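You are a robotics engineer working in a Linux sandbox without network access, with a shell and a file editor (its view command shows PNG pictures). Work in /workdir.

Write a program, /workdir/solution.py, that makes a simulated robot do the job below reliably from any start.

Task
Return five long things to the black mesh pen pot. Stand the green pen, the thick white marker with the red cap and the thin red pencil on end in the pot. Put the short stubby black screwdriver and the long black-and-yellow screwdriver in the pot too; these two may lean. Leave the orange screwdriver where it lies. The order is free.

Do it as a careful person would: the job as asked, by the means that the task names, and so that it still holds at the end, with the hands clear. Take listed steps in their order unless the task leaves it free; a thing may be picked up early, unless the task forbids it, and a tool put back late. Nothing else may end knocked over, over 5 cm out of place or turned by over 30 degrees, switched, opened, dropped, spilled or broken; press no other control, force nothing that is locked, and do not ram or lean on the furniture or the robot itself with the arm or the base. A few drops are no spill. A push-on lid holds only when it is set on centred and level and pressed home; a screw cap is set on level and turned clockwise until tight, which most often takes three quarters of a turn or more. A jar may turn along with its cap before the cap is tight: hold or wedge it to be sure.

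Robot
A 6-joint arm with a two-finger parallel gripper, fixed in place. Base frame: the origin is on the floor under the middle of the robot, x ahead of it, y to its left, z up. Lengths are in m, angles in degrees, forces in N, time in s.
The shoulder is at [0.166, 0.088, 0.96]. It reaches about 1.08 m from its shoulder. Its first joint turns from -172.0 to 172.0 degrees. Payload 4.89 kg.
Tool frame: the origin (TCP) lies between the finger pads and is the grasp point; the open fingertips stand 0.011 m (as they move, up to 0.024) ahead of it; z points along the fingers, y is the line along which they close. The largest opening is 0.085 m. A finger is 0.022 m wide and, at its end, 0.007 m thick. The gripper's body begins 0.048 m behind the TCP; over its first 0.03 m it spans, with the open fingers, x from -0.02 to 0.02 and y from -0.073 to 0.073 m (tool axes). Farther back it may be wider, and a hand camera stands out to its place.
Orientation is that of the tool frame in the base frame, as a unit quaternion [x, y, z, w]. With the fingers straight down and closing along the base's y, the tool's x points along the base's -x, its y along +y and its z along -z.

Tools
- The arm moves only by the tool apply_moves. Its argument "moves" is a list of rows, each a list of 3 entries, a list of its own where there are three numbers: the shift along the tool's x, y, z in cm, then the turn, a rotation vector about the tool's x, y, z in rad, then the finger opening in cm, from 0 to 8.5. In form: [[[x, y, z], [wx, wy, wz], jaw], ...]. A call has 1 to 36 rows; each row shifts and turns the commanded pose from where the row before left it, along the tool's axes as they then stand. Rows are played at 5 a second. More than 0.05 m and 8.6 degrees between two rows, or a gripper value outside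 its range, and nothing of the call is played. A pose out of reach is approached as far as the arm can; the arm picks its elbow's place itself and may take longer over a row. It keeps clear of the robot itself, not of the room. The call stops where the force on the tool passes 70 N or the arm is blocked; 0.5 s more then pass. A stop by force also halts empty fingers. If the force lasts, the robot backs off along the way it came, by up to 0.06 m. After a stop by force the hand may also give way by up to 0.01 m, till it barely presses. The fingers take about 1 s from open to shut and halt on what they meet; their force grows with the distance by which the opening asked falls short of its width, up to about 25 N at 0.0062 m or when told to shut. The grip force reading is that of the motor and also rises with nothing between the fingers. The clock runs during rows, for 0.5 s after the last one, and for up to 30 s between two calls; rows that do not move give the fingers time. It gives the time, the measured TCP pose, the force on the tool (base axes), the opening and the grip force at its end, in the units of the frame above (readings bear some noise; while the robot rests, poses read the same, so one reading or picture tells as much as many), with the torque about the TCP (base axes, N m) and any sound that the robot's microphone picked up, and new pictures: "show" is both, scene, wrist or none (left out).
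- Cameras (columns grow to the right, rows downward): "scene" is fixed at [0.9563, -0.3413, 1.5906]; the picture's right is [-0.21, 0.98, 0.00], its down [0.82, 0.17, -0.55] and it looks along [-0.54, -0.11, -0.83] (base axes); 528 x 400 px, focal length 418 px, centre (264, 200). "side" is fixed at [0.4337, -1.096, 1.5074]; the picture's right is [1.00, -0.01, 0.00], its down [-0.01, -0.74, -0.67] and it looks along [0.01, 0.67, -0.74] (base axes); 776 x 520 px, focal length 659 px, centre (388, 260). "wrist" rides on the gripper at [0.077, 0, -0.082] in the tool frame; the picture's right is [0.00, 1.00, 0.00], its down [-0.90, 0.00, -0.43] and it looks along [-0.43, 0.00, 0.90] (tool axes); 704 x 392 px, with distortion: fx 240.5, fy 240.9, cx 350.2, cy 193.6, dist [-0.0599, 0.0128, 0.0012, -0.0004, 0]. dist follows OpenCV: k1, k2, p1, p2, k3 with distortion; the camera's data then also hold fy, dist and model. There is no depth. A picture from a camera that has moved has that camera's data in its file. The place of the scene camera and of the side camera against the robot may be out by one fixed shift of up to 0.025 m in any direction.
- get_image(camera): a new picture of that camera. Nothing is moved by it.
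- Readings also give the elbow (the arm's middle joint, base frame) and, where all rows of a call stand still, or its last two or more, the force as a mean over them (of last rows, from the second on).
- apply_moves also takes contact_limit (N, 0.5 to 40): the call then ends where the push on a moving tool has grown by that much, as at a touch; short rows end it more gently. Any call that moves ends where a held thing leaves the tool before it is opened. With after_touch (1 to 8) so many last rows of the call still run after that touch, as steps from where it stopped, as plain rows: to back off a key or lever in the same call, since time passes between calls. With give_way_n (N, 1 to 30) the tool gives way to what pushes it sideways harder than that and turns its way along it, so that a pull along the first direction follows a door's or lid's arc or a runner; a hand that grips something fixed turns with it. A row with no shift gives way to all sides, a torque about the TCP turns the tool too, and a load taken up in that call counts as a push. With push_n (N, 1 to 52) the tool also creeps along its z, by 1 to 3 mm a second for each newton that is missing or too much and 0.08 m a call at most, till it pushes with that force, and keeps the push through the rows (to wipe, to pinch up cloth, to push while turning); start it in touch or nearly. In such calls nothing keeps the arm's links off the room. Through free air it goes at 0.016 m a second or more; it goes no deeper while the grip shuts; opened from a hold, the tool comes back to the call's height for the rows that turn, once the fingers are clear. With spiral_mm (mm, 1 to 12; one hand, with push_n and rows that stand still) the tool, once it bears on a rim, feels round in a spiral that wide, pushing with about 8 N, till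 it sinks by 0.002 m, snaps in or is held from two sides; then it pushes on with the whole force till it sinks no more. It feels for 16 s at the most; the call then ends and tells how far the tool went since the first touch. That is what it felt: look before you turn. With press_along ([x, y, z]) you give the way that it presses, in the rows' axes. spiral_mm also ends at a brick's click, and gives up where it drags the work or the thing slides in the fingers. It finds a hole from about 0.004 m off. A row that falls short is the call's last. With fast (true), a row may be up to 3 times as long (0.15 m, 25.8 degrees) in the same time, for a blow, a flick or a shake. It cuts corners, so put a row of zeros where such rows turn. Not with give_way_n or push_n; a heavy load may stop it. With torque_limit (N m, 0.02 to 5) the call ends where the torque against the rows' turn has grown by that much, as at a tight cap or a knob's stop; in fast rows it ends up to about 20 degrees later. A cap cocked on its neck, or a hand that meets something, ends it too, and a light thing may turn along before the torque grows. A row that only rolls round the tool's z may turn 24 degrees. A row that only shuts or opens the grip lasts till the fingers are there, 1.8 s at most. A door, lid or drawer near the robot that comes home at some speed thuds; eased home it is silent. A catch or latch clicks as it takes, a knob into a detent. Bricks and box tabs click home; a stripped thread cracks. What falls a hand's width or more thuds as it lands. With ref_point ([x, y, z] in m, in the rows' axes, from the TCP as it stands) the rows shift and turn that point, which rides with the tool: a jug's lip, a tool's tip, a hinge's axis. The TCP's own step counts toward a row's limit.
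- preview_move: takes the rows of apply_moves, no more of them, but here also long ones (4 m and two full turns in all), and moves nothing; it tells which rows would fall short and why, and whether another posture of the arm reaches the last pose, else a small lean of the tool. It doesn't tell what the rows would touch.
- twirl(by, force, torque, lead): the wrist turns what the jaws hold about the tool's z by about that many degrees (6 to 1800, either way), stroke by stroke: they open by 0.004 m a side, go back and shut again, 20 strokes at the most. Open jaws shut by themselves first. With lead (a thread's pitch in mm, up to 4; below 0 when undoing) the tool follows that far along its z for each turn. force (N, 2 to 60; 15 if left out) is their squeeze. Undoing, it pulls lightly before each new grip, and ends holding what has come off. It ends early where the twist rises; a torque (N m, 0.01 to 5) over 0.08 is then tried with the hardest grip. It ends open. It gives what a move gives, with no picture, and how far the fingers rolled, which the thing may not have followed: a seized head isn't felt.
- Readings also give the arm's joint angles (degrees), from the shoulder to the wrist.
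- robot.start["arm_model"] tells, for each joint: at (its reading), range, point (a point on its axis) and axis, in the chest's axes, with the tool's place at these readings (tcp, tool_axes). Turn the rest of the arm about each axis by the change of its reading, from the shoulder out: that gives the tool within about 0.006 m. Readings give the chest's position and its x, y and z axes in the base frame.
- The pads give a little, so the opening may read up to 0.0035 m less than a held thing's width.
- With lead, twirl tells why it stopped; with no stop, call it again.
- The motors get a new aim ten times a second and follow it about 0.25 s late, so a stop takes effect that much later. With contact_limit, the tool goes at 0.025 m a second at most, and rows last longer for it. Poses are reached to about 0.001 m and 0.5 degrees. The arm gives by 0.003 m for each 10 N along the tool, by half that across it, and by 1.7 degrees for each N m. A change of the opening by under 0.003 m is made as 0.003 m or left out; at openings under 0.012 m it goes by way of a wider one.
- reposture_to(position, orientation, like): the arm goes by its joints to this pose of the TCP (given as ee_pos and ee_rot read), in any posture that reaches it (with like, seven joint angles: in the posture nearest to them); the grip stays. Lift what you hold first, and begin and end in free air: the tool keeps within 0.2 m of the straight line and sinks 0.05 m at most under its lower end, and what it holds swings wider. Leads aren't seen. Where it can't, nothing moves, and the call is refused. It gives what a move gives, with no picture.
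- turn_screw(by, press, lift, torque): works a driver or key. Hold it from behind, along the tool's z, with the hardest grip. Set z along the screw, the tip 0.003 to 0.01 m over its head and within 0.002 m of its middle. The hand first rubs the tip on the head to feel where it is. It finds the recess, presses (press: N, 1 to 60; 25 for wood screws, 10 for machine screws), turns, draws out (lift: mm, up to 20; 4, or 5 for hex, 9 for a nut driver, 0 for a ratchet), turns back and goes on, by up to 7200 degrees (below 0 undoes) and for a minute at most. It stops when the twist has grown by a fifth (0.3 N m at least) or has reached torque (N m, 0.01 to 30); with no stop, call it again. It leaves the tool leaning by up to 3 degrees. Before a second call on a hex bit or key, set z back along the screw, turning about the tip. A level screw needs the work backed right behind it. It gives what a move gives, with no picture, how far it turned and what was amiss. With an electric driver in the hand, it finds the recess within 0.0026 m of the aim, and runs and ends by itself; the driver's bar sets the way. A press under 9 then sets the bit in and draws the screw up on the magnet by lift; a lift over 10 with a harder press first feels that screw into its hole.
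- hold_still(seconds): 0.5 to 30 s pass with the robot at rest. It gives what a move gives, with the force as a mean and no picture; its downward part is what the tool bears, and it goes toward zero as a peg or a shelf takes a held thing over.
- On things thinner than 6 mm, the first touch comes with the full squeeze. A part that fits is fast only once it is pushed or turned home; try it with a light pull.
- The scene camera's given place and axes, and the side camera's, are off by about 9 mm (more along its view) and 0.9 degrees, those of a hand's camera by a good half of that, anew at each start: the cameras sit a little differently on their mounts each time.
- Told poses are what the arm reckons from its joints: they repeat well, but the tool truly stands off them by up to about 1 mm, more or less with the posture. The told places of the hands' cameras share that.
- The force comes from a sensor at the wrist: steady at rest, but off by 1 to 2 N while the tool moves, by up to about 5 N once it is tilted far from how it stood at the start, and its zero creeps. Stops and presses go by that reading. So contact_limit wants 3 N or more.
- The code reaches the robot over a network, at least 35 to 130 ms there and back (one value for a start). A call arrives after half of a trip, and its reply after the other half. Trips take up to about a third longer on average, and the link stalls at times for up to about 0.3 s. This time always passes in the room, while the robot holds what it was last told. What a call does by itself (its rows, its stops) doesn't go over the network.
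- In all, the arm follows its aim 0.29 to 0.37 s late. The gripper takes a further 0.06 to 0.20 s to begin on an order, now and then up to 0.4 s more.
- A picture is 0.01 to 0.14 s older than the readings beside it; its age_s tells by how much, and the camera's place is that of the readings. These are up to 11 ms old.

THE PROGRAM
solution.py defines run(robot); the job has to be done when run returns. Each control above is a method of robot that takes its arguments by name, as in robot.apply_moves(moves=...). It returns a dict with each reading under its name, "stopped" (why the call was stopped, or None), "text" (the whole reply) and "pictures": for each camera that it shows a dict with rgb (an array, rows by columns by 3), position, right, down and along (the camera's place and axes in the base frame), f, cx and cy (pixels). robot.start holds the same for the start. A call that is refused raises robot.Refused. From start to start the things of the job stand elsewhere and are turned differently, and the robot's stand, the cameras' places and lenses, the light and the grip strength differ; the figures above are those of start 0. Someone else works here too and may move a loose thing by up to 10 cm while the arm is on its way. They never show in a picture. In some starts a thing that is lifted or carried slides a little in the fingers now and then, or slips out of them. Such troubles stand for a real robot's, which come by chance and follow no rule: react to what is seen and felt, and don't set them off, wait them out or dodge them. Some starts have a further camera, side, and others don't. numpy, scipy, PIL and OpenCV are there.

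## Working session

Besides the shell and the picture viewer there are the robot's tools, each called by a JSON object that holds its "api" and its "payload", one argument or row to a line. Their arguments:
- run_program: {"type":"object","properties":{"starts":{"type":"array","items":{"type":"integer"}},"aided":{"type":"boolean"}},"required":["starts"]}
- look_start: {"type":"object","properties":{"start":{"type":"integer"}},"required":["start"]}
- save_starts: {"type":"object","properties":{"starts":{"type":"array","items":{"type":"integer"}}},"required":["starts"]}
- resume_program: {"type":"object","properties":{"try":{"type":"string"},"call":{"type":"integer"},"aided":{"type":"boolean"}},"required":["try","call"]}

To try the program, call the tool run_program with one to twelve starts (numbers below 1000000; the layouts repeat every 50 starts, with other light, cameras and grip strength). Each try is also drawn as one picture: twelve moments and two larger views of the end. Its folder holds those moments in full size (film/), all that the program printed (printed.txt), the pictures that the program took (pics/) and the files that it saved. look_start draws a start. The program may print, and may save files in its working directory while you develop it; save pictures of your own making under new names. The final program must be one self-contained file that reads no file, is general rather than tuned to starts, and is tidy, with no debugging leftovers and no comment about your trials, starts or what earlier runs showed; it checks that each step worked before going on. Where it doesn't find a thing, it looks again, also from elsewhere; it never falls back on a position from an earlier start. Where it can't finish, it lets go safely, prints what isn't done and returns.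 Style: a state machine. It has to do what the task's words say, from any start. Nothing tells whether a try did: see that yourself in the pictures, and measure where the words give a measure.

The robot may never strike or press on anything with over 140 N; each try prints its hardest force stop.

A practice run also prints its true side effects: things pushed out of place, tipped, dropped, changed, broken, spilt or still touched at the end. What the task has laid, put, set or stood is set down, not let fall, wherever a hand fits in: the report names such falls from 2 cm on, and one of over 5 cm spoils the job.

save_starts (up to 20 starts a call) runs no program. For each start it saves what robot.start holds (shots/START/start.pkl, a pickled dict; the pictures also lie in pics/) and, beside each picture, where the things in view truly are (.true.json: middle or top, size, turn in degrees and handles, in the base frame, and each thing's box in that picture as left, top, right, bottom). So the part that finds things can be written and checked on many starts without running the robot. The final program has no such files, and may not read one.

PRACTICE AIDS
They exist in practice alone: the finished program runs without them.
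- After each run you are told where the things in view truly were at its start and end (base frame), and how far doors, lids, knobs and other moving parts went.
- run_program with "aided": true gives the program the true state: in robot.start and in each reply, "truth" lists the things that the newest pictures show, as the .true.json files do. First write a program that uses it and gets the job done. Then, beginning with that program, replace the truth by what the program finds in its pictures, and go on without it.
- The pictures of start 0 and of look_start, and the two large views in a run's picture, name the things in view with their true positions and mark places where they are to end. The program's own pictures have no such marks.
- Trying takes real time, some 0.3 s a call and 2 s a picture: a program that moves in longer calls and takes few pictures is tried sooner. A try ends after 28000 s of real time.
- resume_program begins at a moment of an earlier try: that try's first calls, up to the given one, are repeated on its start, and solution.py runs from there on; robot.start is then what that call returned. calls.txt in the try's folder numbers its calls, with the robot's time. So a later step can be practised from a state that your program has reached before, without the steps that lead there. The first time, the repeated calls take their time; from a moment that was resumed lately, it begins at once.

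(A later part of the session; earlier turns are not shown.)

```bash
cd /workdir && ls && ls src dev runs | head -120 && wc -l src/*.py && cat src/a_head.py src/b_things.py src/b_things2.py
```

```text
dev
pics
runs
shots
solution.py
src
start0
dev:
a.png
aim.py
b.png
brief.py
ed.py
ends.py
exp1.py
exp2.py
exp3.py
exp4.py
exp5.py
exp_common.py
kin_test.py
lib0.py
load.py
mk.sh
pots.py
prof.py
rim.py
sheet.py
show.py
showpot.py
stubcases.py
t_bare.py
t_col.py
t_fixed.py
t_grips.py
t_lr.py
t_lr2.py
t_orange.py
t_pitch.py
t_pot.py
t_slide.py
t_spread.py
t_stub.py
t_stub2.py
t_stub3.py
t_stub4.py
t_survey.py
trace.py
util.py

runs:
003_start0
004_start0
005_start0
006_start0
006_start1
006_start2
006_start3
006_start4
006_start5
006_start6
006_start7
006_start8
006_start9
007_start1
008_start10
008_start27
008_start9
009_start0
010_start0
011_start0
012_start0
012_start1
013_start2
013_start3
013_start4
013_start5
013_start6
013_start7

src:
a_head.py
b_things.py
b_things2.py
c_view.py
c_view2.py
c_view3.py
d_arm.py
e_room.py
f_plan.py
g_eyes.py
h_job.py
   77 src/a_head.py
  100 src/b_things.py
   36 src/b_things2.py
  138 src/c_view.py
  239 src/c_view2.py
  132 src/c_view3.py
  119 src/d_arm.py
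  127 src/e_room.py
  122 src/f_plan.py
   94 src/g_eyes.py
  242 src/h_job.py
 1426 total
"""Return five long things to the mesh pen pot.

Each thing is taken near one end with the hand tilted along it, swung upright,
lowered into its own part of the pot till it touches the bottom, and let go.
All places come from the cameras: the things are modelled as bodies of
revolution with coloured bands, and the pot as two wire rings.

Lengths are in metres and angles in radians unless a name says otherwise.
"""
import itertools
import math
from dataclasses import dataclass

import cv2
import numpy as np
from scipy.optimize import least_squares
from scipy.spatial.transform import Rotation

MM = 0.001
DEG = math.pi / 180
UP = np.array([0.0, 0.0, 1.0])


# ---------------------------------------------------------------- geometry

def unit(v):
    v = np.asarray(v, float)
    return v / np.maximum(np.linalg.norm(v, axis=-1, keepdims=True), 1e-12)


def heading(angle):
    """Level unit vector(s) at this angle from the base's x axis."""
    angle = np.asarray(angle, float)
    return np.stack([np.cos(angle), np.sin(angle), np.zeros_like(angle)], -1)


def bearing(v):
    return math.atan2(v[1], v[0])


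def turn(rotvec):
    return Rotation.from_rotvec(rotvec).as_matrix()


def turn_between(a, b):
    """Rotation vector, in the axes of a, that takes orientation a to b."""
    return Rotation.from_matrix(a.T @ b).as_rotvec()


def axes_from(z, x):
    """Orientation with this z axis and an x axis as near as can be to x."""
    z = unit(z)
    x = unit(x - z * (x @ z))
    return np.column_stack([x, np.cross(z, x), z])


@dataclass
class Pose:
    p: np.ndarray
    R: np.ndarray

    def apply(self, points):
        return np.asarray(points) @ self.R.T + self.p

    def local(self, points):
        return (np.asarray(points) - self.p) @ self.R

    def shifted(self, shift):
        return Pose(self.p + shift, self.R)

    def towards(self, other, share):
        return Pose(self.p + share * (other.p - self.p), self.R @ turn(share * turn_between(self.R, other.R)))

    def apart(self, other):
        return np.linalg.norm(other.p - self.p), np.linalg.norm(turn_between(self.R, other.R))


# ---------------------------------------------------------------- the things

LIGHT, RED, GREEN, YELLOW, TINT, WARM = range(6)

BENCH_HEIGHT = 0.75  # nominal; measured at the start
POT_HEIGHT = 0.098
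POT_RADIUS = 0.040
POT_BORE = 0.0375
POT_FLOOR = 0.003


@dataclass(frozen=True)
class Kind:
    """A long thing. Its figures are in mm and degrees; places run along its axis from its middle."""
    name: str
    outline: tuple  # (place, radius)
    bands: tuple  # (from, to, colour)
    rest: float  # height of its middle when it lies
    pitch: float  # slope of its axis when it lies
    balance: float  # place to hold it at when it is only moved
    grips: tuple  # (end that goes into the pot first, place of the fingertips)
    slants: tuple  # slopes of the fingers as they take it, best first
    slot: tuple  # its foot in the pot: distance from the middle, and bearing as seen from the robot

    @property
    def half(self):
        return self.outline[-1][0] * MM

    def radius(self, place):
        return np.interp(np.asarray(place) / MM, *zip(*self.outline)) * MM

    def lying_axis(self, angle):
        return math.cos(self.pitch * DEG) * heading(angle) + math.sin(self.pitch * DEG) * UP

    def lying(self, spot, angle, bench):
        return Rod(self, np.array([spot[0], spot[1], bench + self.rest * MM]), self.lying_axis(angle))


STUBBY = Kind("stubby screwdriver",
              outline=((-47.5, 11), (-44, 15.3), (-38, 17.2), (-22, 16.7), (-8, 13), (0, 13.6), (3.9, 10), (4, 3),
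                       (41, 3), (47.5, 1)),
              bands=(),
              rest=14.5, pitch=-8.5, balance=-26, grips=((-1, 27),), slants=(35, 40, 30), slot=(15, 40))
MARKER = Kind("marker",
              outline=((-67.5, 8.5), (18, 8.7), (20, 9.3), (62, 9.2), (67.5, 5)),
              bands=((-67.5, -62, RED), (-62, 18, LIGHT), (20, 67, RED)),
              rest=9.2, pitch=0, balance=0, grips=((-1, 44),), slants=(45, 55, 65), slot=(23, -55))
PEN = Kind("pen",
           outline=((-71, 2.4), (-64.1, 2.4), (-64, 4), (-60, 5), (54, 4.8), (71, 0.8)),
           bands=((-64, -14, GREEN), (-12, 19, GREEN)),
           rest=5.0, pitch=0, balance=0, grips=((1, -42), (-1, 40)), slants=(45, 55, 65), slot=(18, -125))
PENCIL = Kind("pencil",
              outline=((-87, 3.6), (71, 3.9), (87, 0.8)),
              bands=((-87, -78, LIGHT), (-65.5, 71, RED), (72.5, 84, LIGHT)),
              rest=3.8, pitch=0, balance=0, grips=((-1, 50), (1, -50)), slants=(45, 55, 65), slot=(18, 120))
DRIVER = Kind("long screwdriver",
              outline=((-109, 7), (-105, 13), (-97, 16.5), (-52, 16), (-26, 12.6), (-8, 13.6), (-0.6, 9), (-0.5, 2.6),
                       (109, 2.6)),
              bands=((-109, -91.5, YELLOW), (-25.5, -0.5, YELLOW)),
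              rest=12.8, pitch=-3.3, balance=-45, grips=((1, -52),), slants=(45, 55, 65, 75), slot=(10, 180))
KINDS = (STUBBY, MARKER, PEN, PENCIL, DRIVER)  # shortest first, so the hand always works above the rest


@dataclass
class Rod:
    """Where a long thing is, and how well the pictures bore that out."""
    kind: Kind
    centre: np.ndarray
    axis: np.ndarray
    score: float = 0.0

    def at(self, place):
        return self.centre + np.asarray(place)[..., None] * self.axis

    def spheres(self):
        places = np.linspace(-self.kind.half, self.kind.half, 25)
        radii = np.minimum(self.kind.radius(places), np.maximum(self.kind.half - abs(places), 2 * MM))
        return np.column_stack([self.at(places), radii])

    def moved(self, pose):
        return Rod(self.kind, pose.apply(self.centre), pose.R @ self.axis, self.score)

    def seen_from(self, pose):
        return Rod(self.kind, pose.local(self.centre), self.axis @ pose.R, self.score)

    def apart(self, other):
        """The larger of the distances between their like ends."""
        ends = np.array([-1, 1]) * self.kind.half
        return float(np.linalg.norm(self.at(ends) - other.at(ends), axis=1).max())

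    def overlap(self, other):
        """The share of its length that, seen from above, lies within the other."""
        mine, theirs = self.spheres(), other.spheres()
        off = np.linalg.norm(mine[:, None, :2] - theirs[:, :2], axis=2) - theirs[:, 3]
        return float((off.min(axis=1) < 3 * MM).mean())

    def lean(self):
        return math.acos(min(abs(self.axis[2]), 1))


# ---------------------------------------------------------------- the hand

FINGER_HALF_WIDTH = 0.011
WIDE_OPEN = 0.085


def fingertip_reach(gap):
    """How far the fingertips stand ahead of the TCP; they move on an arc."""
    return math.sqrt(0.0575 ** 2 - (gap / 2 - 0.0057) ** 2) - 0.0333


def hand_spheres(gap):
    """Fingers, gripper body and camera as rows of (x, y, z, radius) in the tool frame."""
    tip, half = fingertip_reach(gap), gap / 2
    finger = [(0.007, half + 0.004, tip - back, 0.004) for back in (0.004, 0.011, 0.018, 0.026)]
    finger += [(0.007, half + out, tip - back, 0.0065)
               for out, back in ((0.008, 0.032), (0.016, 0.041), (0.025, 0.051))]
    finger += [(0.012, half + 0.007, tip - 0.047, 0.008), (0.006, half / 2 + 0.041, -0.048, 0.012),
               (0.006, 0.058, -0.068, 0.014), (0.006, 0.05, -0.088, 0.016), (0.008, 0.02, -0.06, 0.014)]
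    rows = [(sx * x, sy * y, z, r) for x, y, z, r in finger for sx in (-1, 1) for sy in (-1, 1)]
    rows += [(0, 0, -0.1, 0.042), (0, 0, -0.135, 0.045), (0.08, 0, -0.09, 0.026), (0.055, 0, -0.105, 0.02)]
    return np.array(rows)


def hand_outline(gap, tool):
    """Corner points of convex solids that hold the parts of the hand in the hand camera's sight."""
    tip, half = fingertip_reach(gap), gap / 2
    parts = [[(0.0125, half - 0.001, tip + 0.002), (0.0125, half + 0.011, tip + 0.002),
              (0.0125, half - 0.001, tip - 0.04), (0.0125, half + 0.016, tip - 0.04)],
             [(0.016, half - 0.001, tip - 0.033), (0.016, half + 0.033, tip - 0.041),
              (0.022, half - 0.001, tip - 0.05), (0.022, 0.004, -0.075), (0.022, 0.078, -0.062)],
             [(0.03, 0, -0.062), (0.03, 0.045, -0.062), (0.03, 0, -0.075), (0.03, 0.045, -0.075)]]
    return [tool.apply([(sx * x, sy * y, z) for x, y, z in part for sx in (-1, 1)])
            for part in parts for sy in (-1, 1)]
```

```bash
cd /workdir && cat src/c_view.py src/c_view2.py src/c_view3.py
```

```text
# ---------------------------------------------------------------- pictures

FINE = 1.2  # pixels either side of an edge at which a finished fit is judged


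def colour_maps(rgb):
    """Per pixel: log brightness, how red, green and yellow it is, how coloured at all, and how warm a grey."""
    image = cv2.GaussianBlur(rgb.astype(np.float32), (0, 0), 0.7)
    r, g, b = cv2.split(image)
    top = image.max(axis=2) + 15
    yellow = np.minimum(r, g) - b + np.clip(np.minimum(r, g) - 200, 0, 25)  # in strong light it bleaches
    colours = [r - g - np.maximum(g - b, 0), g - np.maximum(r, b), np.minimum(yellow, 2.2 * yellow - 3.4 * abs(r - g)),
               0.8 * top - 12 - image.min(axis=2)]
    warmth = cv2.GaussianBlur(np.log((r + 12) / (b + 12)), (0, 0), 0.8)
    return cv2.merge([np.log(image.mean(axis=2) + 12)] + [np.maximum(c / top - 0.04, 0) for c in colours] + [warmth])


class View:
    """One picture, with its camera. For the hand camera, tool and gap say how the hand stood."""

    def __init__(self, picture, tool=None, gap=None):
        self.told = Pose(np.array(picture["position"]),
                         np.column_stack([picture["right"], picture["down"], picture["along"]]))
        self.camera = self.told
        self.tool = tool
        self.focal = np.array([picture["f"], picture.get("fy", picture["f"])])
        self.middle = np.array([picture["cx"], picture["cy"]])
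        self.dist = np.array(picture.get("dist", np.zeros(5)), float)
        self.maps = colour_maps(picture["rgb"])
        self.clear = np.zeros(self.maps.shape[:2], np.float32)
        self.clear[2:-2, 2:-2] = 1
        if tool is not None:
            self.cover(hand_outline(gap, tool))

    def mount(self, error):
        """Correct the camera's told place by a shift and a turn along its own axes."""
        self.camera = Pose(self.told.apply(error[:3]), self.told.R @ turn(error[3:6]))
        return self

    def cover(self, solids):
        """Mark what these convex solids hide."""
        for corners in solids:
            pixels = self.project(corners)
            cv2.fillConvexPoly(self.clear, cv2.convexHull(pixels[pixels[:, 0] > -900].astype(np.int32)), 0)

    def cover_rod(self, rod):
        balls = rod.spheres()
        corners = np.array(list(itertools.product((-1, 1), repeat=3)))
        boxes = balls[:, None, :3] + (balls[:, None, 3:] + MM) * corners
        self.cover(np.concatenate([boxes[:-1], boxes[1:]], axis=1))

    def project(self, points):
        local = self.camera.local(points).astype(np.float32)
        depth = np.maximum(local[..., 2], 1e-4)
        x, y = local[..., 0] / depth, local[..., 1] / depth
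        k1, k2, p1, p2, k3 = self.dist.tolist()
        r2 = np.minimum(x * x + y * y, 9)
        radial = 1 + r2 * (k1 + r2 * (k2 + r2 * k3))
        pixels = np.stack([x * radial + 2 * p1 * x * y + p2 * (r2 + 2 * x * x),
                           y * radial + 2 * p2 * x * y + p1 * (r2 + 2 * y * y)], -1)
        pixels = (pixels * self.focal + self.middle).astype(np.float32)
        pixels[r2 >= 9] = -1000
        return pixels

    def rays(self, pixels):
        """Directions, in the camera's axes, that these pixels look along."""
        matrix = np.array([[self.focal[0], 0, self.middle[0]], [0, self.focal[1], self.middle[1]], [0, 0, 1]])
        flat = cv2.undistortPointsIter(np.asarray(pixels, float).reshape(-1, 1, 2), matrix, self.dist, None, None,
                                       (cv2.TERM_CRITERIA_COUNT, 20, 0))[:, 0]
        return np.column_stack([flat, np.ones(len(flat))])

    def on_level(self, rays, height):
        rays = rays @ self.camera.R.T
        return self.camera.p + rays * ((height - self.camera.p[2]) / np.minimum(rays[:, 2:], -0.05))

    def sample(self, points):
        """The colour maps at a two-dimensional array of points, and whether each is in sight."""
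        pixels = self.project(points)
        return (cv2.remap(self.maps, pixels, None, cv2.INTER_LINEAR, borderMode=cv2.BORDER_REPLICATE),
                cv2.remap(self.clear, pixels, None, cv2.INTER_NEAREST))

    def sample_round(self, centres, axes, points):
        """The same for points given round each of many axes: along it, towards the camera and sideways."""
        side = unit(np.cross(axes, self.camera.p - centres))
        return self.sample(centres[:, None] + points @ np.stack([axes, np.cross(side, axes), side], axis=1))

    def pixel_size(self, point):
        return np.linalg.norm(point - self.camera.p, axis=-1) / self.focal[0]

    def sees(self, points):
        """The share of these points that is in sight."""
        return float(self.sample(np.atleast_2d(points)[None])[1].mean())


def level_grid(low, high, height, cell):
    x, y = np.meshgrid(np.arange(low[0], high[0], cell), np.arange(low[1], high[1], cell))
    return np.stack([x, y, np.full_like(x, height)], -1)


def best_views(views, points, count):
    """The views that show these points best: near, from above and unhidden."""
    middle = np.mean(points, axis=0)

    def worth(view):
        steep = max(unit(view.camera.p - middle)[2], 0.3)
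        return view.sees(points) ** 2 * steep / view.pixel_size(middle)

    return [view for view in sorted(views, key=worth, reverse=True)[:count] if view.sees(points) > 0.3]


def soft(x, scale):
    return x / np.sqrt(x * x + scale * scale)


def peaks(scores, count, apart):
    """Cells of the highest scores, no two within so many cells."""
    scores, found = scores.copy(), []
    for _ in range(count):
        row, column = np.unravel_index(np.argmax(scores), scores.shape)
        found.append((row, column))
        cv2.circle(scores, (int(column), int(row)), apart, -1.0, -1)
    return found


def climb(score, size, tries=160):
    """Cross-entropy search, from a spread of 1 round zero. score takes rows of offsets and a reach in pixels."""
    random = np.random.default_rng(0)
    mean, root = np.zeros(size), np.eye(size)
    best = mean
    for reach in (3, 3, 3, 2, 2, 1.5, FINE, FINE, FINE):
        draws = mean + random.standard_normal((tries, size)) @ root.T
        draws[0], draws[1] = mean, best
        order = np.argsort(-score(draws, reach))[:tries // 8]
        best, mean = draws[order[0]], draws[order].mean(axis=0)
        root = np.linalg.cholesky(np.cov(draws[order].T) + 0.15 * root @ root.T)
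    return best


# ---------------------------------------------------------------- finding the long things

EDGE_SCALE = np.array([0.2, 0.15, 0.12, 0.1], np.float32)


class Probes:
    """Where to test a picture for a thing.

    Pairs of points lie either side of its outline and of the borders of its bands. A plain edge counts by how much
    sharper it is than what lies just outside it, and any colour but its own counts against the thing.
    Points are given along the axis, towards the camera and sideways.
    """

    def __init__(self, kind, crosswise=1.0):
        rows = []  # point, step along, step sideways, room inside, bulge, map, signed, weight
        crest = []  # point, and the share of each map that may show there

        def colour_at(place):
            return next((colour for low, high, colour in kind.bands if low <= place / MM <= high), None)

        def pair(point, step, room, colour, weight, bulge=0.0):
            rows.append((*point, *step, room, bulge, colour or LIGHT, colour is not None, weight))

        for place in np.arange(-kind.half + 3 * MM, kind.half - MM, 4 * MM):
            r, colour = float(kind.radius(place)), colour_at(place)
            if abs(kind.radius(place + MM) - kind.radius(place - MM)) < 2 * MM:
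                for side in (-1, 1):
                    pair((place, 0, side * r), (0, side), r, colour, 0.25 if kind.bands and colour is None else 1)
            if colour != LIGHT and colour == colour_at(place - 3 * MM) == colour_at(place + 3 * MM):
                crest.append((place, r, 0, *(3.0 * (index == colour) for index in range(WARM + 1))))
        for low, high, colour in kind.bands:
            for place, way in ((low * MM, -1), (high * MM, 1)):
                r = float(kind.radius(place - way * 0.5 * MM))
                for angle in (-0.6, 0, 0.6) if kind.half - abs(place) > 2 * MM else ():
                    pair((place, r * math.cos(angle), r * math.sin(angle)), (way, 0), (high - low) * MM / 2, colour,
                         1.5 * crosswise)
        for way in (-1, 1):
            end = way * kind.half
            r = float(kind.radius(end))
            for angle in (-0.8, -0.3, 0.3, 0.8) if r > 3 * MM else (0,):
                pair((end, 0, r * math.sin(angle)), (way, 0), 4 * MM, colour_at(end - way * 2 * MM), crosswise,
                     -way * r * math.cos(angle))
        table = np.array(rows, float)
        self.at, self.room, self.bulge = table[:, :3], table[:, 5], np.outer(table[:, 6], [0, 1, 0])
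        self.way = np.column_stack([table[:, 3], np.zeros(len(table)), table[:, 4]])
        self.map, self.signed, self.weight = table[:, 7].astype(int), table[:, 8] > 0, table[:, 9]
        self.crest, self.allowed = np.split(np.array(crest), [3], axis=1)

    def score(self, views, centres, axes, reach):
        """For many poses at once: from about 0 on a bare bench to about 1 on the thing itself."""
        count, scale = len(self.at), EDGE_SCALE[self.map]
        index = np.arange(count)
        total = seen = stain = 0
        for view in views:
            step = reach * max(float(view.pixel_size(centres[0])), MM)
            at = self.at + np.sign(axes[0] @ (view.camera.p - centres[0])) * self.bulge
            values, clear = view.sample_round(centres, axes, np.vstack(
                [at - self.way * np.minimum(step, self.room)[:, None], at + self.way * step, at + 3 * self.way * step,
                 self.crest]))
            inside, outside, beyond = (values[:, index + part * count, self.map] for part in range(3))
            change = soft(inside - outside, scale)
            both = clear[:, :count] * clear[:, count:2 * count]
            total = total + both * np.where(self.signed, change, 1.5 * (abs(change) - abs(soft(outside - beyond, scale))))
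            seen = seen + both
            crest = values[:, 3 * count:]
            foreign = np.maximum(crest[..., TINT] - (crest * self.allowed).sum(axis=2), 0)
            stain = stain + (clear[:, 3 * count:] * soft(foreign, 0.15)).mean(axis=1) / len(views)
        return (total / np.maximum(seen, 1)) @ self.weight / self.weight.sum() - 0.6 * stain


class PlainLikeness:
    """Tells the stubby screwdriver, which has no colour, from a bench as dark as itself.

    Its handle has to show as a rounded body of a warmer grey with a sharp outline, and its shaft as a thin ridge.
    """

    def __init__(self, kind):
        self.outline = Probes(kind, 2)
        s, w = (a.ravel() * MM for a in np.meshgrid(np.arange(-61, 18, 3), np.arange(-24, 25, 3)))
        handle = (s > -kind.half - 2 * MM) & (kind.radius(s) > np.maximum(abs(w), 5 * MM))
        keep = handle | (s < 0) | (abs(w) > 4 * MM)
        self.patch = np.column_stack([s, np.zeros_like(s), w])[keep]
        self.trend = np.linalg.qr(self.patch + [0, 1, 0])[0]
        self.silhouette = unit(self.flat(1.0 * handle[keep]))
        self.line = np.r_[9:45:3, 54:71:4][:, None] * [MM, 0, 0]
        self.on_shaft = self.line[:, 0] < kind.half
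        places = np.arange(-42, 2, 4) * MM
        self.flanks = [np.column_stack([places, 0 * places, side * (kind.radius(places) - 1.5 * MM)])
                       for side in (-1, 0, 1)]

    def flat(self, values):
        return values - values @ self.trend @ self.trend.T

    def score(self, views, centres, axes, reach):
        total = seen = 0
        for view in views:
            pixel = float(view.pixel_size(centres[0]))
            beside = np.array([0, 0, 2.5 * MM + reach * pixel])
            parts = [self.line - beside, self.line, self.line + beside, *self.flanks, self.patch]
            values, clear = view.sample_round(centres, axes, np.vstack(parts))
            cuts = np.cumsum([len(part) for part in parts])[:-1]
            left, line, right, near, crest, far, patch = np.split(values, cuts, axis=1)
            rise = line - (left + right) / 2
            ridge = soft(np.maximum(abs(rise) - abs(left - right) / 2, 0)[..., LIGHT], 0.15)
            grey = clear[:, cuts[-1]:] * (patch[..., TINT] < 0.15)
            usual = (grey * patch[..., WARM]).sum(axis=1, keepdims=True) / (grey.sum(axis=1, keepdims=True) + 1e-3)
            warmth = self.flat(grey * (patch[..., WARM] - usual))
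            glow = warmth.std(axis=1)
            cues = [warmth @ self.silhouette / np.hypot(glow, 0.008) / math.sqrt(len(self.patch)), glow,
                    soft((crest - (near + far) / 2)[..., LIGHT], 0.2).mean(axis=1),
                    ridge[:, self.on_shaft].mean(axis=1), ridge[:, ~self.on_shaft].mean(axis=1),
                    soft(-rise[:, self.on_shaft, WARM], 0.03).mean(axis=1),
                    soft(crest[..., TINT], 0.2).mean(axis=1), self.outline.score([view], centres, axes, reach)]
            broadside = 1.05 - (axes @ unit(view.camera.p - centres[0])) ** 2
            weight = clear[:, :cuts[-1]].mean(axis=1) ** 6 * broadside ** 2 * MM / pixel
            total, seen = total + weight * np.array(cues), seen + weight
        warm, glow, rounded, shaft, beyond, steely, tint, sharp = total / (seen + 0.03)
        return (0.2 * (warm + shaft + np.min([warm, shaft, rounded], axis=0)) + 0.1 * (rounded + steely) + 0.33 * sharp
                - 0.3 * beyond - 3 * np.maximum(glow - 0.06, 0) - np.maximum(tint - 0.25, 0))


PROBES = {kind: Probes(kind) for kind in KINDS}
ON_BENCH = {**PROBES, STUBBY: PlainLikeness(STUBBY)}


def fit_rod(rod, views, judge, pivot, shifts, turns, pull=0.0):
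    """The pose near this one that fits the pictures best.

    The rod may shift along the given vectors, and turn about its pivot by the given rotation vectors; their
    lengths are the doubts. pull is what it costs to stray that far.
    """
    def poses(offsets):
        axes = unit(rod.axis + np.cross(offsets[:, len(shifts):] @ turns, rod.axis))
        return rod.at(pivot) + offsets[:, :len(shifts)] @ shifts - pivot * axes, axes

    def score(offsets, reach):
        return judge.score(views, *poses(offsets), reach) - pull * (offsets ** 2).sum(axis=1)

    centres, axes = poses(climb(score, len(shifts) + len(turns))[None])
    return Rod(rod.kind, centres[0], axes[0], float(judge.score(views, centres, axes, FINE)[0]))


def fit_lying(rod, views):
    views = best_views(views, rod.spheres()[:, :3], 4)
    if not views:
        return Rod(rod.kind, rod.centre, rod.axis)
    along, across = heading(bearing(rod.axis) + np.array([0, math.pi / 2]))
    return fit_rod(rod, views, ON_BENCH[rod.kind], 0, [8 * MM * along, 4 * MM * across], [5 * DEG * UP])


def fit_held(held, view, slide):
    """How the thing sits between the pads, in the tool frame: it can slide along them and swivel."""
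    rod, closing = held.moved(view.tool), view.tool.R[:, 1]
    pivot = (np.array([0, 0, 0.018]) - held.centre) @ held.axis
    shifts = [slide * rod.axis, 2 * MM * np.cross(closing, rod.axis), 0.7 * MM * closing]
    turns = [slide * 10 * closing, DEG * np.cross(closing, rod.axis)]
    return fit_rod(rod, [view], PROBES[held.kind], pivot, shifts, turns, 0.01).seen_from(view.tool)


def fit_potted(rod, views, pot):
    """How a thing stands in the pot; it may have rolled round the rim or slipped at its foot."""
    kind, up = rod.kind, np.sign(rod.axis[2])
    random = np.random.default_rng(0)
    play = POT_BORE - kind.radius(-up * (kind.half - 8 * MM))
    feet = play * np.sqrt(random.random((3000, 1))) * heading(random.random(3000) * math.tau)
    at_rim = (POT_BORE - kind.radius(up * (POT_HEIGHT - kind.half))) * heading(random.random(3000) * math.tau)
    axes = unit(at_rim + (POT_HEIGHT - POT_FLOOR) * UP - feet)
    axes[:200] = UP
    centres = pot + feet + POT_FLOOR * UP + kind.half * axes
    scores = PROBES[kind].score(views, centres, up * axes, 3)
    guesses = [rod] + [Rod(kind, centres[i], up * axes[i]) for i in np.argsort(-scores)[:2] if kind.bands]
    shifts, turns = np.diag([3 * MM, 3 * MM, MM]), 3 * DEG * np.eye(2, 3)
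    return max((fit_rod(guess, views, PROBES[kind], 0, shifts, turns, 0.005) for guess in guesses),
               key=lambda fit: fit.score)


def guesses_by_colour(kind, views, bench):
    """Poses that put one of the thing's coloured bands on a patch of that colour."""
    height = bench + kind.rest * MM
    bands = [band for band in kind.bands if band[2] != LIGHT and band[1] - band[0] > 10]
    places = [(low + high) * MM / 2 for low, high, _ in bands] + [(bands[0][0] + bands[-1][1]) * MM / 2]
    guesses = []
    for view in views:
        patches = ((view.maps[..., bands[0][2]] > 0.13) & (view.clear > 0)).astype(np.uint8)
        count, labels, stats, _ = cv2.connectedComponentsWithStats(cv2.dilate(patches, np.ones((3, 3), np.uint8)))
        for label in range(1, count):
            if stats[label, cv2.CC_STAT_AREA] < 30:
                continue
            points = view.on_level(view.rays(np.argwhere((labels == label) & (patches > 0))[:, ::-1]), height)
            middle = points.mean(axis=0)
            if len(points) < 8 or np.linalg.norm(middle - view.camera.p) > 3 * (view.camera.p[2] - height):
                continue
            sizes, ways = np.linalg.eigh(np.cov(points[:, :2].T))
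            if (2.5 * MM) ** 2 < sizes[1] < (0.6 * kind.half) ** 2 and sizes[0] < (14 * MM) ** 2:
                angles = bearing(ways[:, 1]) + np.arange(0, 180, 180 if sizes[1] > 9 * sizes[0] else 6) * DEG
                guesses += [best_turn(kind, [view], [middle], places, angles + flip) for flip in (0, math.pi)]
    return guesses


def guesses_by_warmth(kind, views, bench, around, radius):
    """Poses that put the thing's handle on a patch of warmer grey than its surroundings."""
    cell = 3 * MM
    grid = level_grid(around - radius, around + radius, bench + kind.rest * MM, cell)
    total = weights = 0
    for view in views:
        maps, clear = view.sample(grid)
        clear = cv2.erode(clear, np.ones((3, 3))) * (maps[..., TINT] < 0.12)
        usual, share = (cv2.GaussianBlur(layer, (0, 0), 25 * MM / cell) for layer in (maps[..., WARM] * clear, clear))
        weight = clear * unit(view.camera.p - grid)[..., 2] ** 4
        total, weights = total + weight * soft(maps[..., WARM] - usual / (share + 1e-3), 0.03), weights + weight
    warmth = cv2.GaussianBlur(total / (weights + 0.2), (0, 0), 8 * MM / cell)
    nudges = level_grid((-4 * MM,) * 2, (5 * MM,) * 2, 0, 4 * MM).reshape(-1, 3)
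    spots = [(grid[at], best_views(views, grid[at][None], 2)) for at in peaks(warmth, int(50 * radius), 9)]
    return [best_turn(kind, near, spot + nudges, [kind.balance * MM], np.arange(0, 360, 8) * DEG)
            for spot, near in spots if near]


def best_turn(kind, views, spots, places, angles):
    """The best of the lying poses that have one of these places of the thing over one of these spots."""
    centres = np.array([spot - place * heading(angles) for spot in spots for place in places]).reshape(-1, 3)
    axes = np.tile(kind.lying_axis(angles), (len(spots) * len(places), 1))
    scores = ON_BENCH[kind].score(views, centres, axes, 3)
    best = int(np.argmax(scores))
    return Rod(kind, centres[best], axes[best], float(scores[best]))


def find_lying(kind, views, bench, around, radius):
    """The likeliest poses of a thing on the bench within this radius, best first."""
    if kind.bands:
        guesses = guesses_by_colour(kind, views, bench)
    else:
        guesses = guesses_by_warmth(kind, views, bench, around, radius)
    chosen = []
    for guess in sorted(guesses, key=lambda rod: -rod.score):
        if np.linalg.norm((guess.centre - around)[:2]) < radius and all(guess.apart(rod) > 0.015 for rod in chosen):
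            chosen.append(guess)
    return sorted((fit_lying(guess, views) for guess in chosen[:8]), key=lambda rod: -rod.score)


# ---------------------------------------------------------------- finding the pot

POT_RINGS = (0.0988, 0.0115)  # heights of the glints on its rim and on the band round its foot
RING_RADIUS = 0.0395
RING_ANGLES = np.arange(0, 360, 7.5) * DEG
RING_NORMALS = np.tile(heading(RING_ANGLES), (2, 1))
RING_POINTS = RING_RADIUS * RING_NORMALS + np.repeat(POT_RINGS, len(RING_ANGLES))[:, None] * UP


def pot_score(views, places, reach):
    """For many places at once: how plainly the pictures show the pot's two wire rings there."""
    out, rings = RING_NORMALS, RING_POINTS
    weight = np.repeat([1.0, 0.7], len(RING_ANGLES))
    total = seen = 0
    for view in views:
        sight = unit(view.camera.p - places[0] - rings)
        across = unit(np.cross(np.cross(UP, out), sight))
        step = max(1.4 * reach * float(view.pixel_size(places[0] + POT_HEIGHT * UP)), 2.5 * MM)
        values, clear = view.sample(places[:, None] + np.vstack([rings - step * across, rings, rings + step * across]))
        before, on, after = np.split(values[..., LIGHT], 3, axis=1)
        clear = np.min(np.split(clear, 3, axis=1), axis=0)
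        total, seen = total + clear * soft(on - (before + after) / 2, 0.25), seen + clear
    return (total / np.maximum(seen, 1)) @ weight / np.maximum((seen > 0) @ weight, 0.5 * weight.sum())


def fit_pot(place, views):
    """The place near this one that fits the pictures best, and its score."""
    views = best_views(views, place + RING_POINTS, 4)
    if not views:
        return place, 0.0
    shifts = 5 * MM * np.eye(2, 3)
    best = place + climb(lambda offsets, reach: pot_score(views, place + offsets @ shifts, reach), 2) @ shifts
    return best, float(pot_score(views, best[None], FINE)[0])


class EdgeMap:
    """How sharp an edge of each direction the pictures show at each cell of a level plane."""
    CELL = 2 * MM
    WAYS = 12

    def __init__(self, views, around, radius, height):
        self.grid = level_grid(around - radius, around + radius, height, self.CELL)
        total = np.zeros((self.WAYS,) + self.grid.shape[:2], np.float32)
        self.seen = np.zeros(self.grid.shape[:2], np.float32)
        for view in views:
            maps, clear = view.sample(self.grid)
            weight = (cv2.erode(clear, np.ones((3, 3))) * unit(view.camera.p - self.grid)[..., 2] ** 4)
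            weight = weight.astype(np.float32)
            dx, dy = (cv2.Sobel(maps[..., LIGHT].copy(), -1, *order) / 4 for order in ((1, 0), (0, 1)))
            for way in range(self.WAYS):
                c, s = heading(way * math.pi / self.WAYS)[:2].tolist()
                total[way] += weight * (soft(abs(c * dx + s * dy), 0.16) - soft(abs(c * dy - s * dx), 0.16))
            self.seen += weight
        self.edges = np.array([cv2.GaussianBlur(layer, (0, 0), 0.7) for layer in total / (self.seen + 0.3)])

    def ring(self, radius):
        """Mean edge strength along a circle round every cell."""
        cells = np.round(radius * heading(RING_ANGLES)[:, :2] / self.CELL).astype(int)
        ways = np.round(RING_ANGLES / math.pi * self.WAYS).astype(int) % self.WAYS
        pad = int(cells.max())
        edges = np.pad(self.edges, ((0, 0), (pad, pad), (pad, pad)))
        rows, columns = self.seen.shape
        return sum(edges[way, y:y + rows, x:x + columns] for (x, y), way in zip(cells + pad, ways)) / len(ways)


def find_pot(views, bench, around, radius):
    """The place within this radius at which the pictures best show the pot's rings, and its score."""
    maps = [EdgeMap(views, around, radius + POT_RADIUS, bench + height) for height in POT_RINGS]
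    scores = sum(edges.ring(size) for edges in maps for size in (POT_BORE - MM, POT_RADIUS + MM))
    guesses = [maps[0].grid[cell] - POT_RINGS[0] * UP for cell in peaks(scores, 3 + int(10 * radius), 6)]
    return max((fit_pot(guess, views) for guess in guesses), key=lambda fit: fit[1])


# ---------------------------------------------------------------- calibration

def bench_matches(views, bench, search):
    """Pairs of rays, from two views each, that look at the same bit of the bench's mottled top."""
    cell, half = 1.25 * MM, 18
    spots = np.array([view.on_level(np.array([[0, -0.3, 1]]), bench)[0] for view in views])
    grid = level_grid(spots.min(axis=0) - 0.25, spots.max(axis=0) + 0.25, bench, cell)
    margin = half + int(search / cell)
    plans = []
    for view in views:
        maps, clear = view.sample(grid)
        light = maps[..., LIGHT].copy()
        clear *= unit(view.camera.p - grid)[..., 2] > 0.62
        plans.append((soft(cv2.GaussianBlur(light, (0, 0), 1.3) - cv2.GaussianBlur(light, (0, 0), 7), 0.15),
                      cv2.erode(clear, np.ones((2 * half + 9,) * 2), borderValue=0)))
    matches = []
    for (i, (a, clear_a)), (j, (b, clear_b)) in itertools.combinations(enumerate(plans), 2):
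        pairs = []
        for row, column in np.argwhere((clear_a * clear_b)[margin:-margin:half, margin:-margin:half]) * half + margin:
            fit = cv2.matchTemplate(b[row - margin:row + margin + 1, column - margin:column + margin + 1],
                                    a[row - half:row + half + 1, column - half:column + half + 1], cv2.TM_CCOEFF_NORMED)
            _, top, _, (x, y) = cv2.minMaxLoc(fit)
            if top < 0.65 or not (0 < x < fit.shape[1] - 1 and 0 < y < fit.shape[0] - 1):
                continue
            slope = np.array([fit[y, x + 1] - fit[y, x - 1], fit[y + 1, x] - fit[y - 1, x]]) / 2
            skew = (fit[y + 1, x + 1] + fit[y - 1, x - 1] - fit[y + 1, x - 1] - fit[y - 1, x + 1]) / 4
            bend = np.array([[fit[y, x + 1] + fit[y, x - 1] - 2 * top, skew],
                             [skew, fit[y + 1, x] + fit[y - 1, x] - 2 * top]])
            if np.linalg.eigvalsh(bend)[1] < -0.015:
                shift = np.array([x, y]) - (margin - half) - np.linalg.solve(bend, slope)
                pairs.append([grid[row, column], grid[row, column] + np.append(shift * cell, 0)])
        if pairs:
            pairs = np.array(pairs)
            matches.append((i, j, views[i].rays(views[i].project(pairs[:, 0])),
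                            views[j].rays(views[j].project(pairs[:, 1]))))
    return matches


def calibrate(views, bench):
    """The hand camera's mounting error and the bench's height that make the views agree."""
    guess = np.append(np.zeros(6), bench)
    doubt = np.array([6 * MM] * 3 + [0.7 * DEG] * 3 + [0.03])

    def misfit(x, matches):
        for view in views:
            view.mount(x[:6])
        gaps = [views[i].on_level(a, x[6]) - views[j].on_level(b, x[6]) for i, j, a, b in matches]
        return np.concatenate([gap[:, :2].ravel() / MM for gap in gaps] + [(x - guess) / doubt])

    x = guess
    for search, scales in ((0.025, (4, 1.5)), (0.006, (1, 0.5))):
        misfit(x, [])
        matches = bench_matches(views, x[6], search)
        for scale in scales:
            x = least_squares(misfit, x, args=(matches,), loss="cauchy", f_scale=scale, x_scale=doubt).x
    misfit(x, [])
    return x[:6], float(x[6])
```

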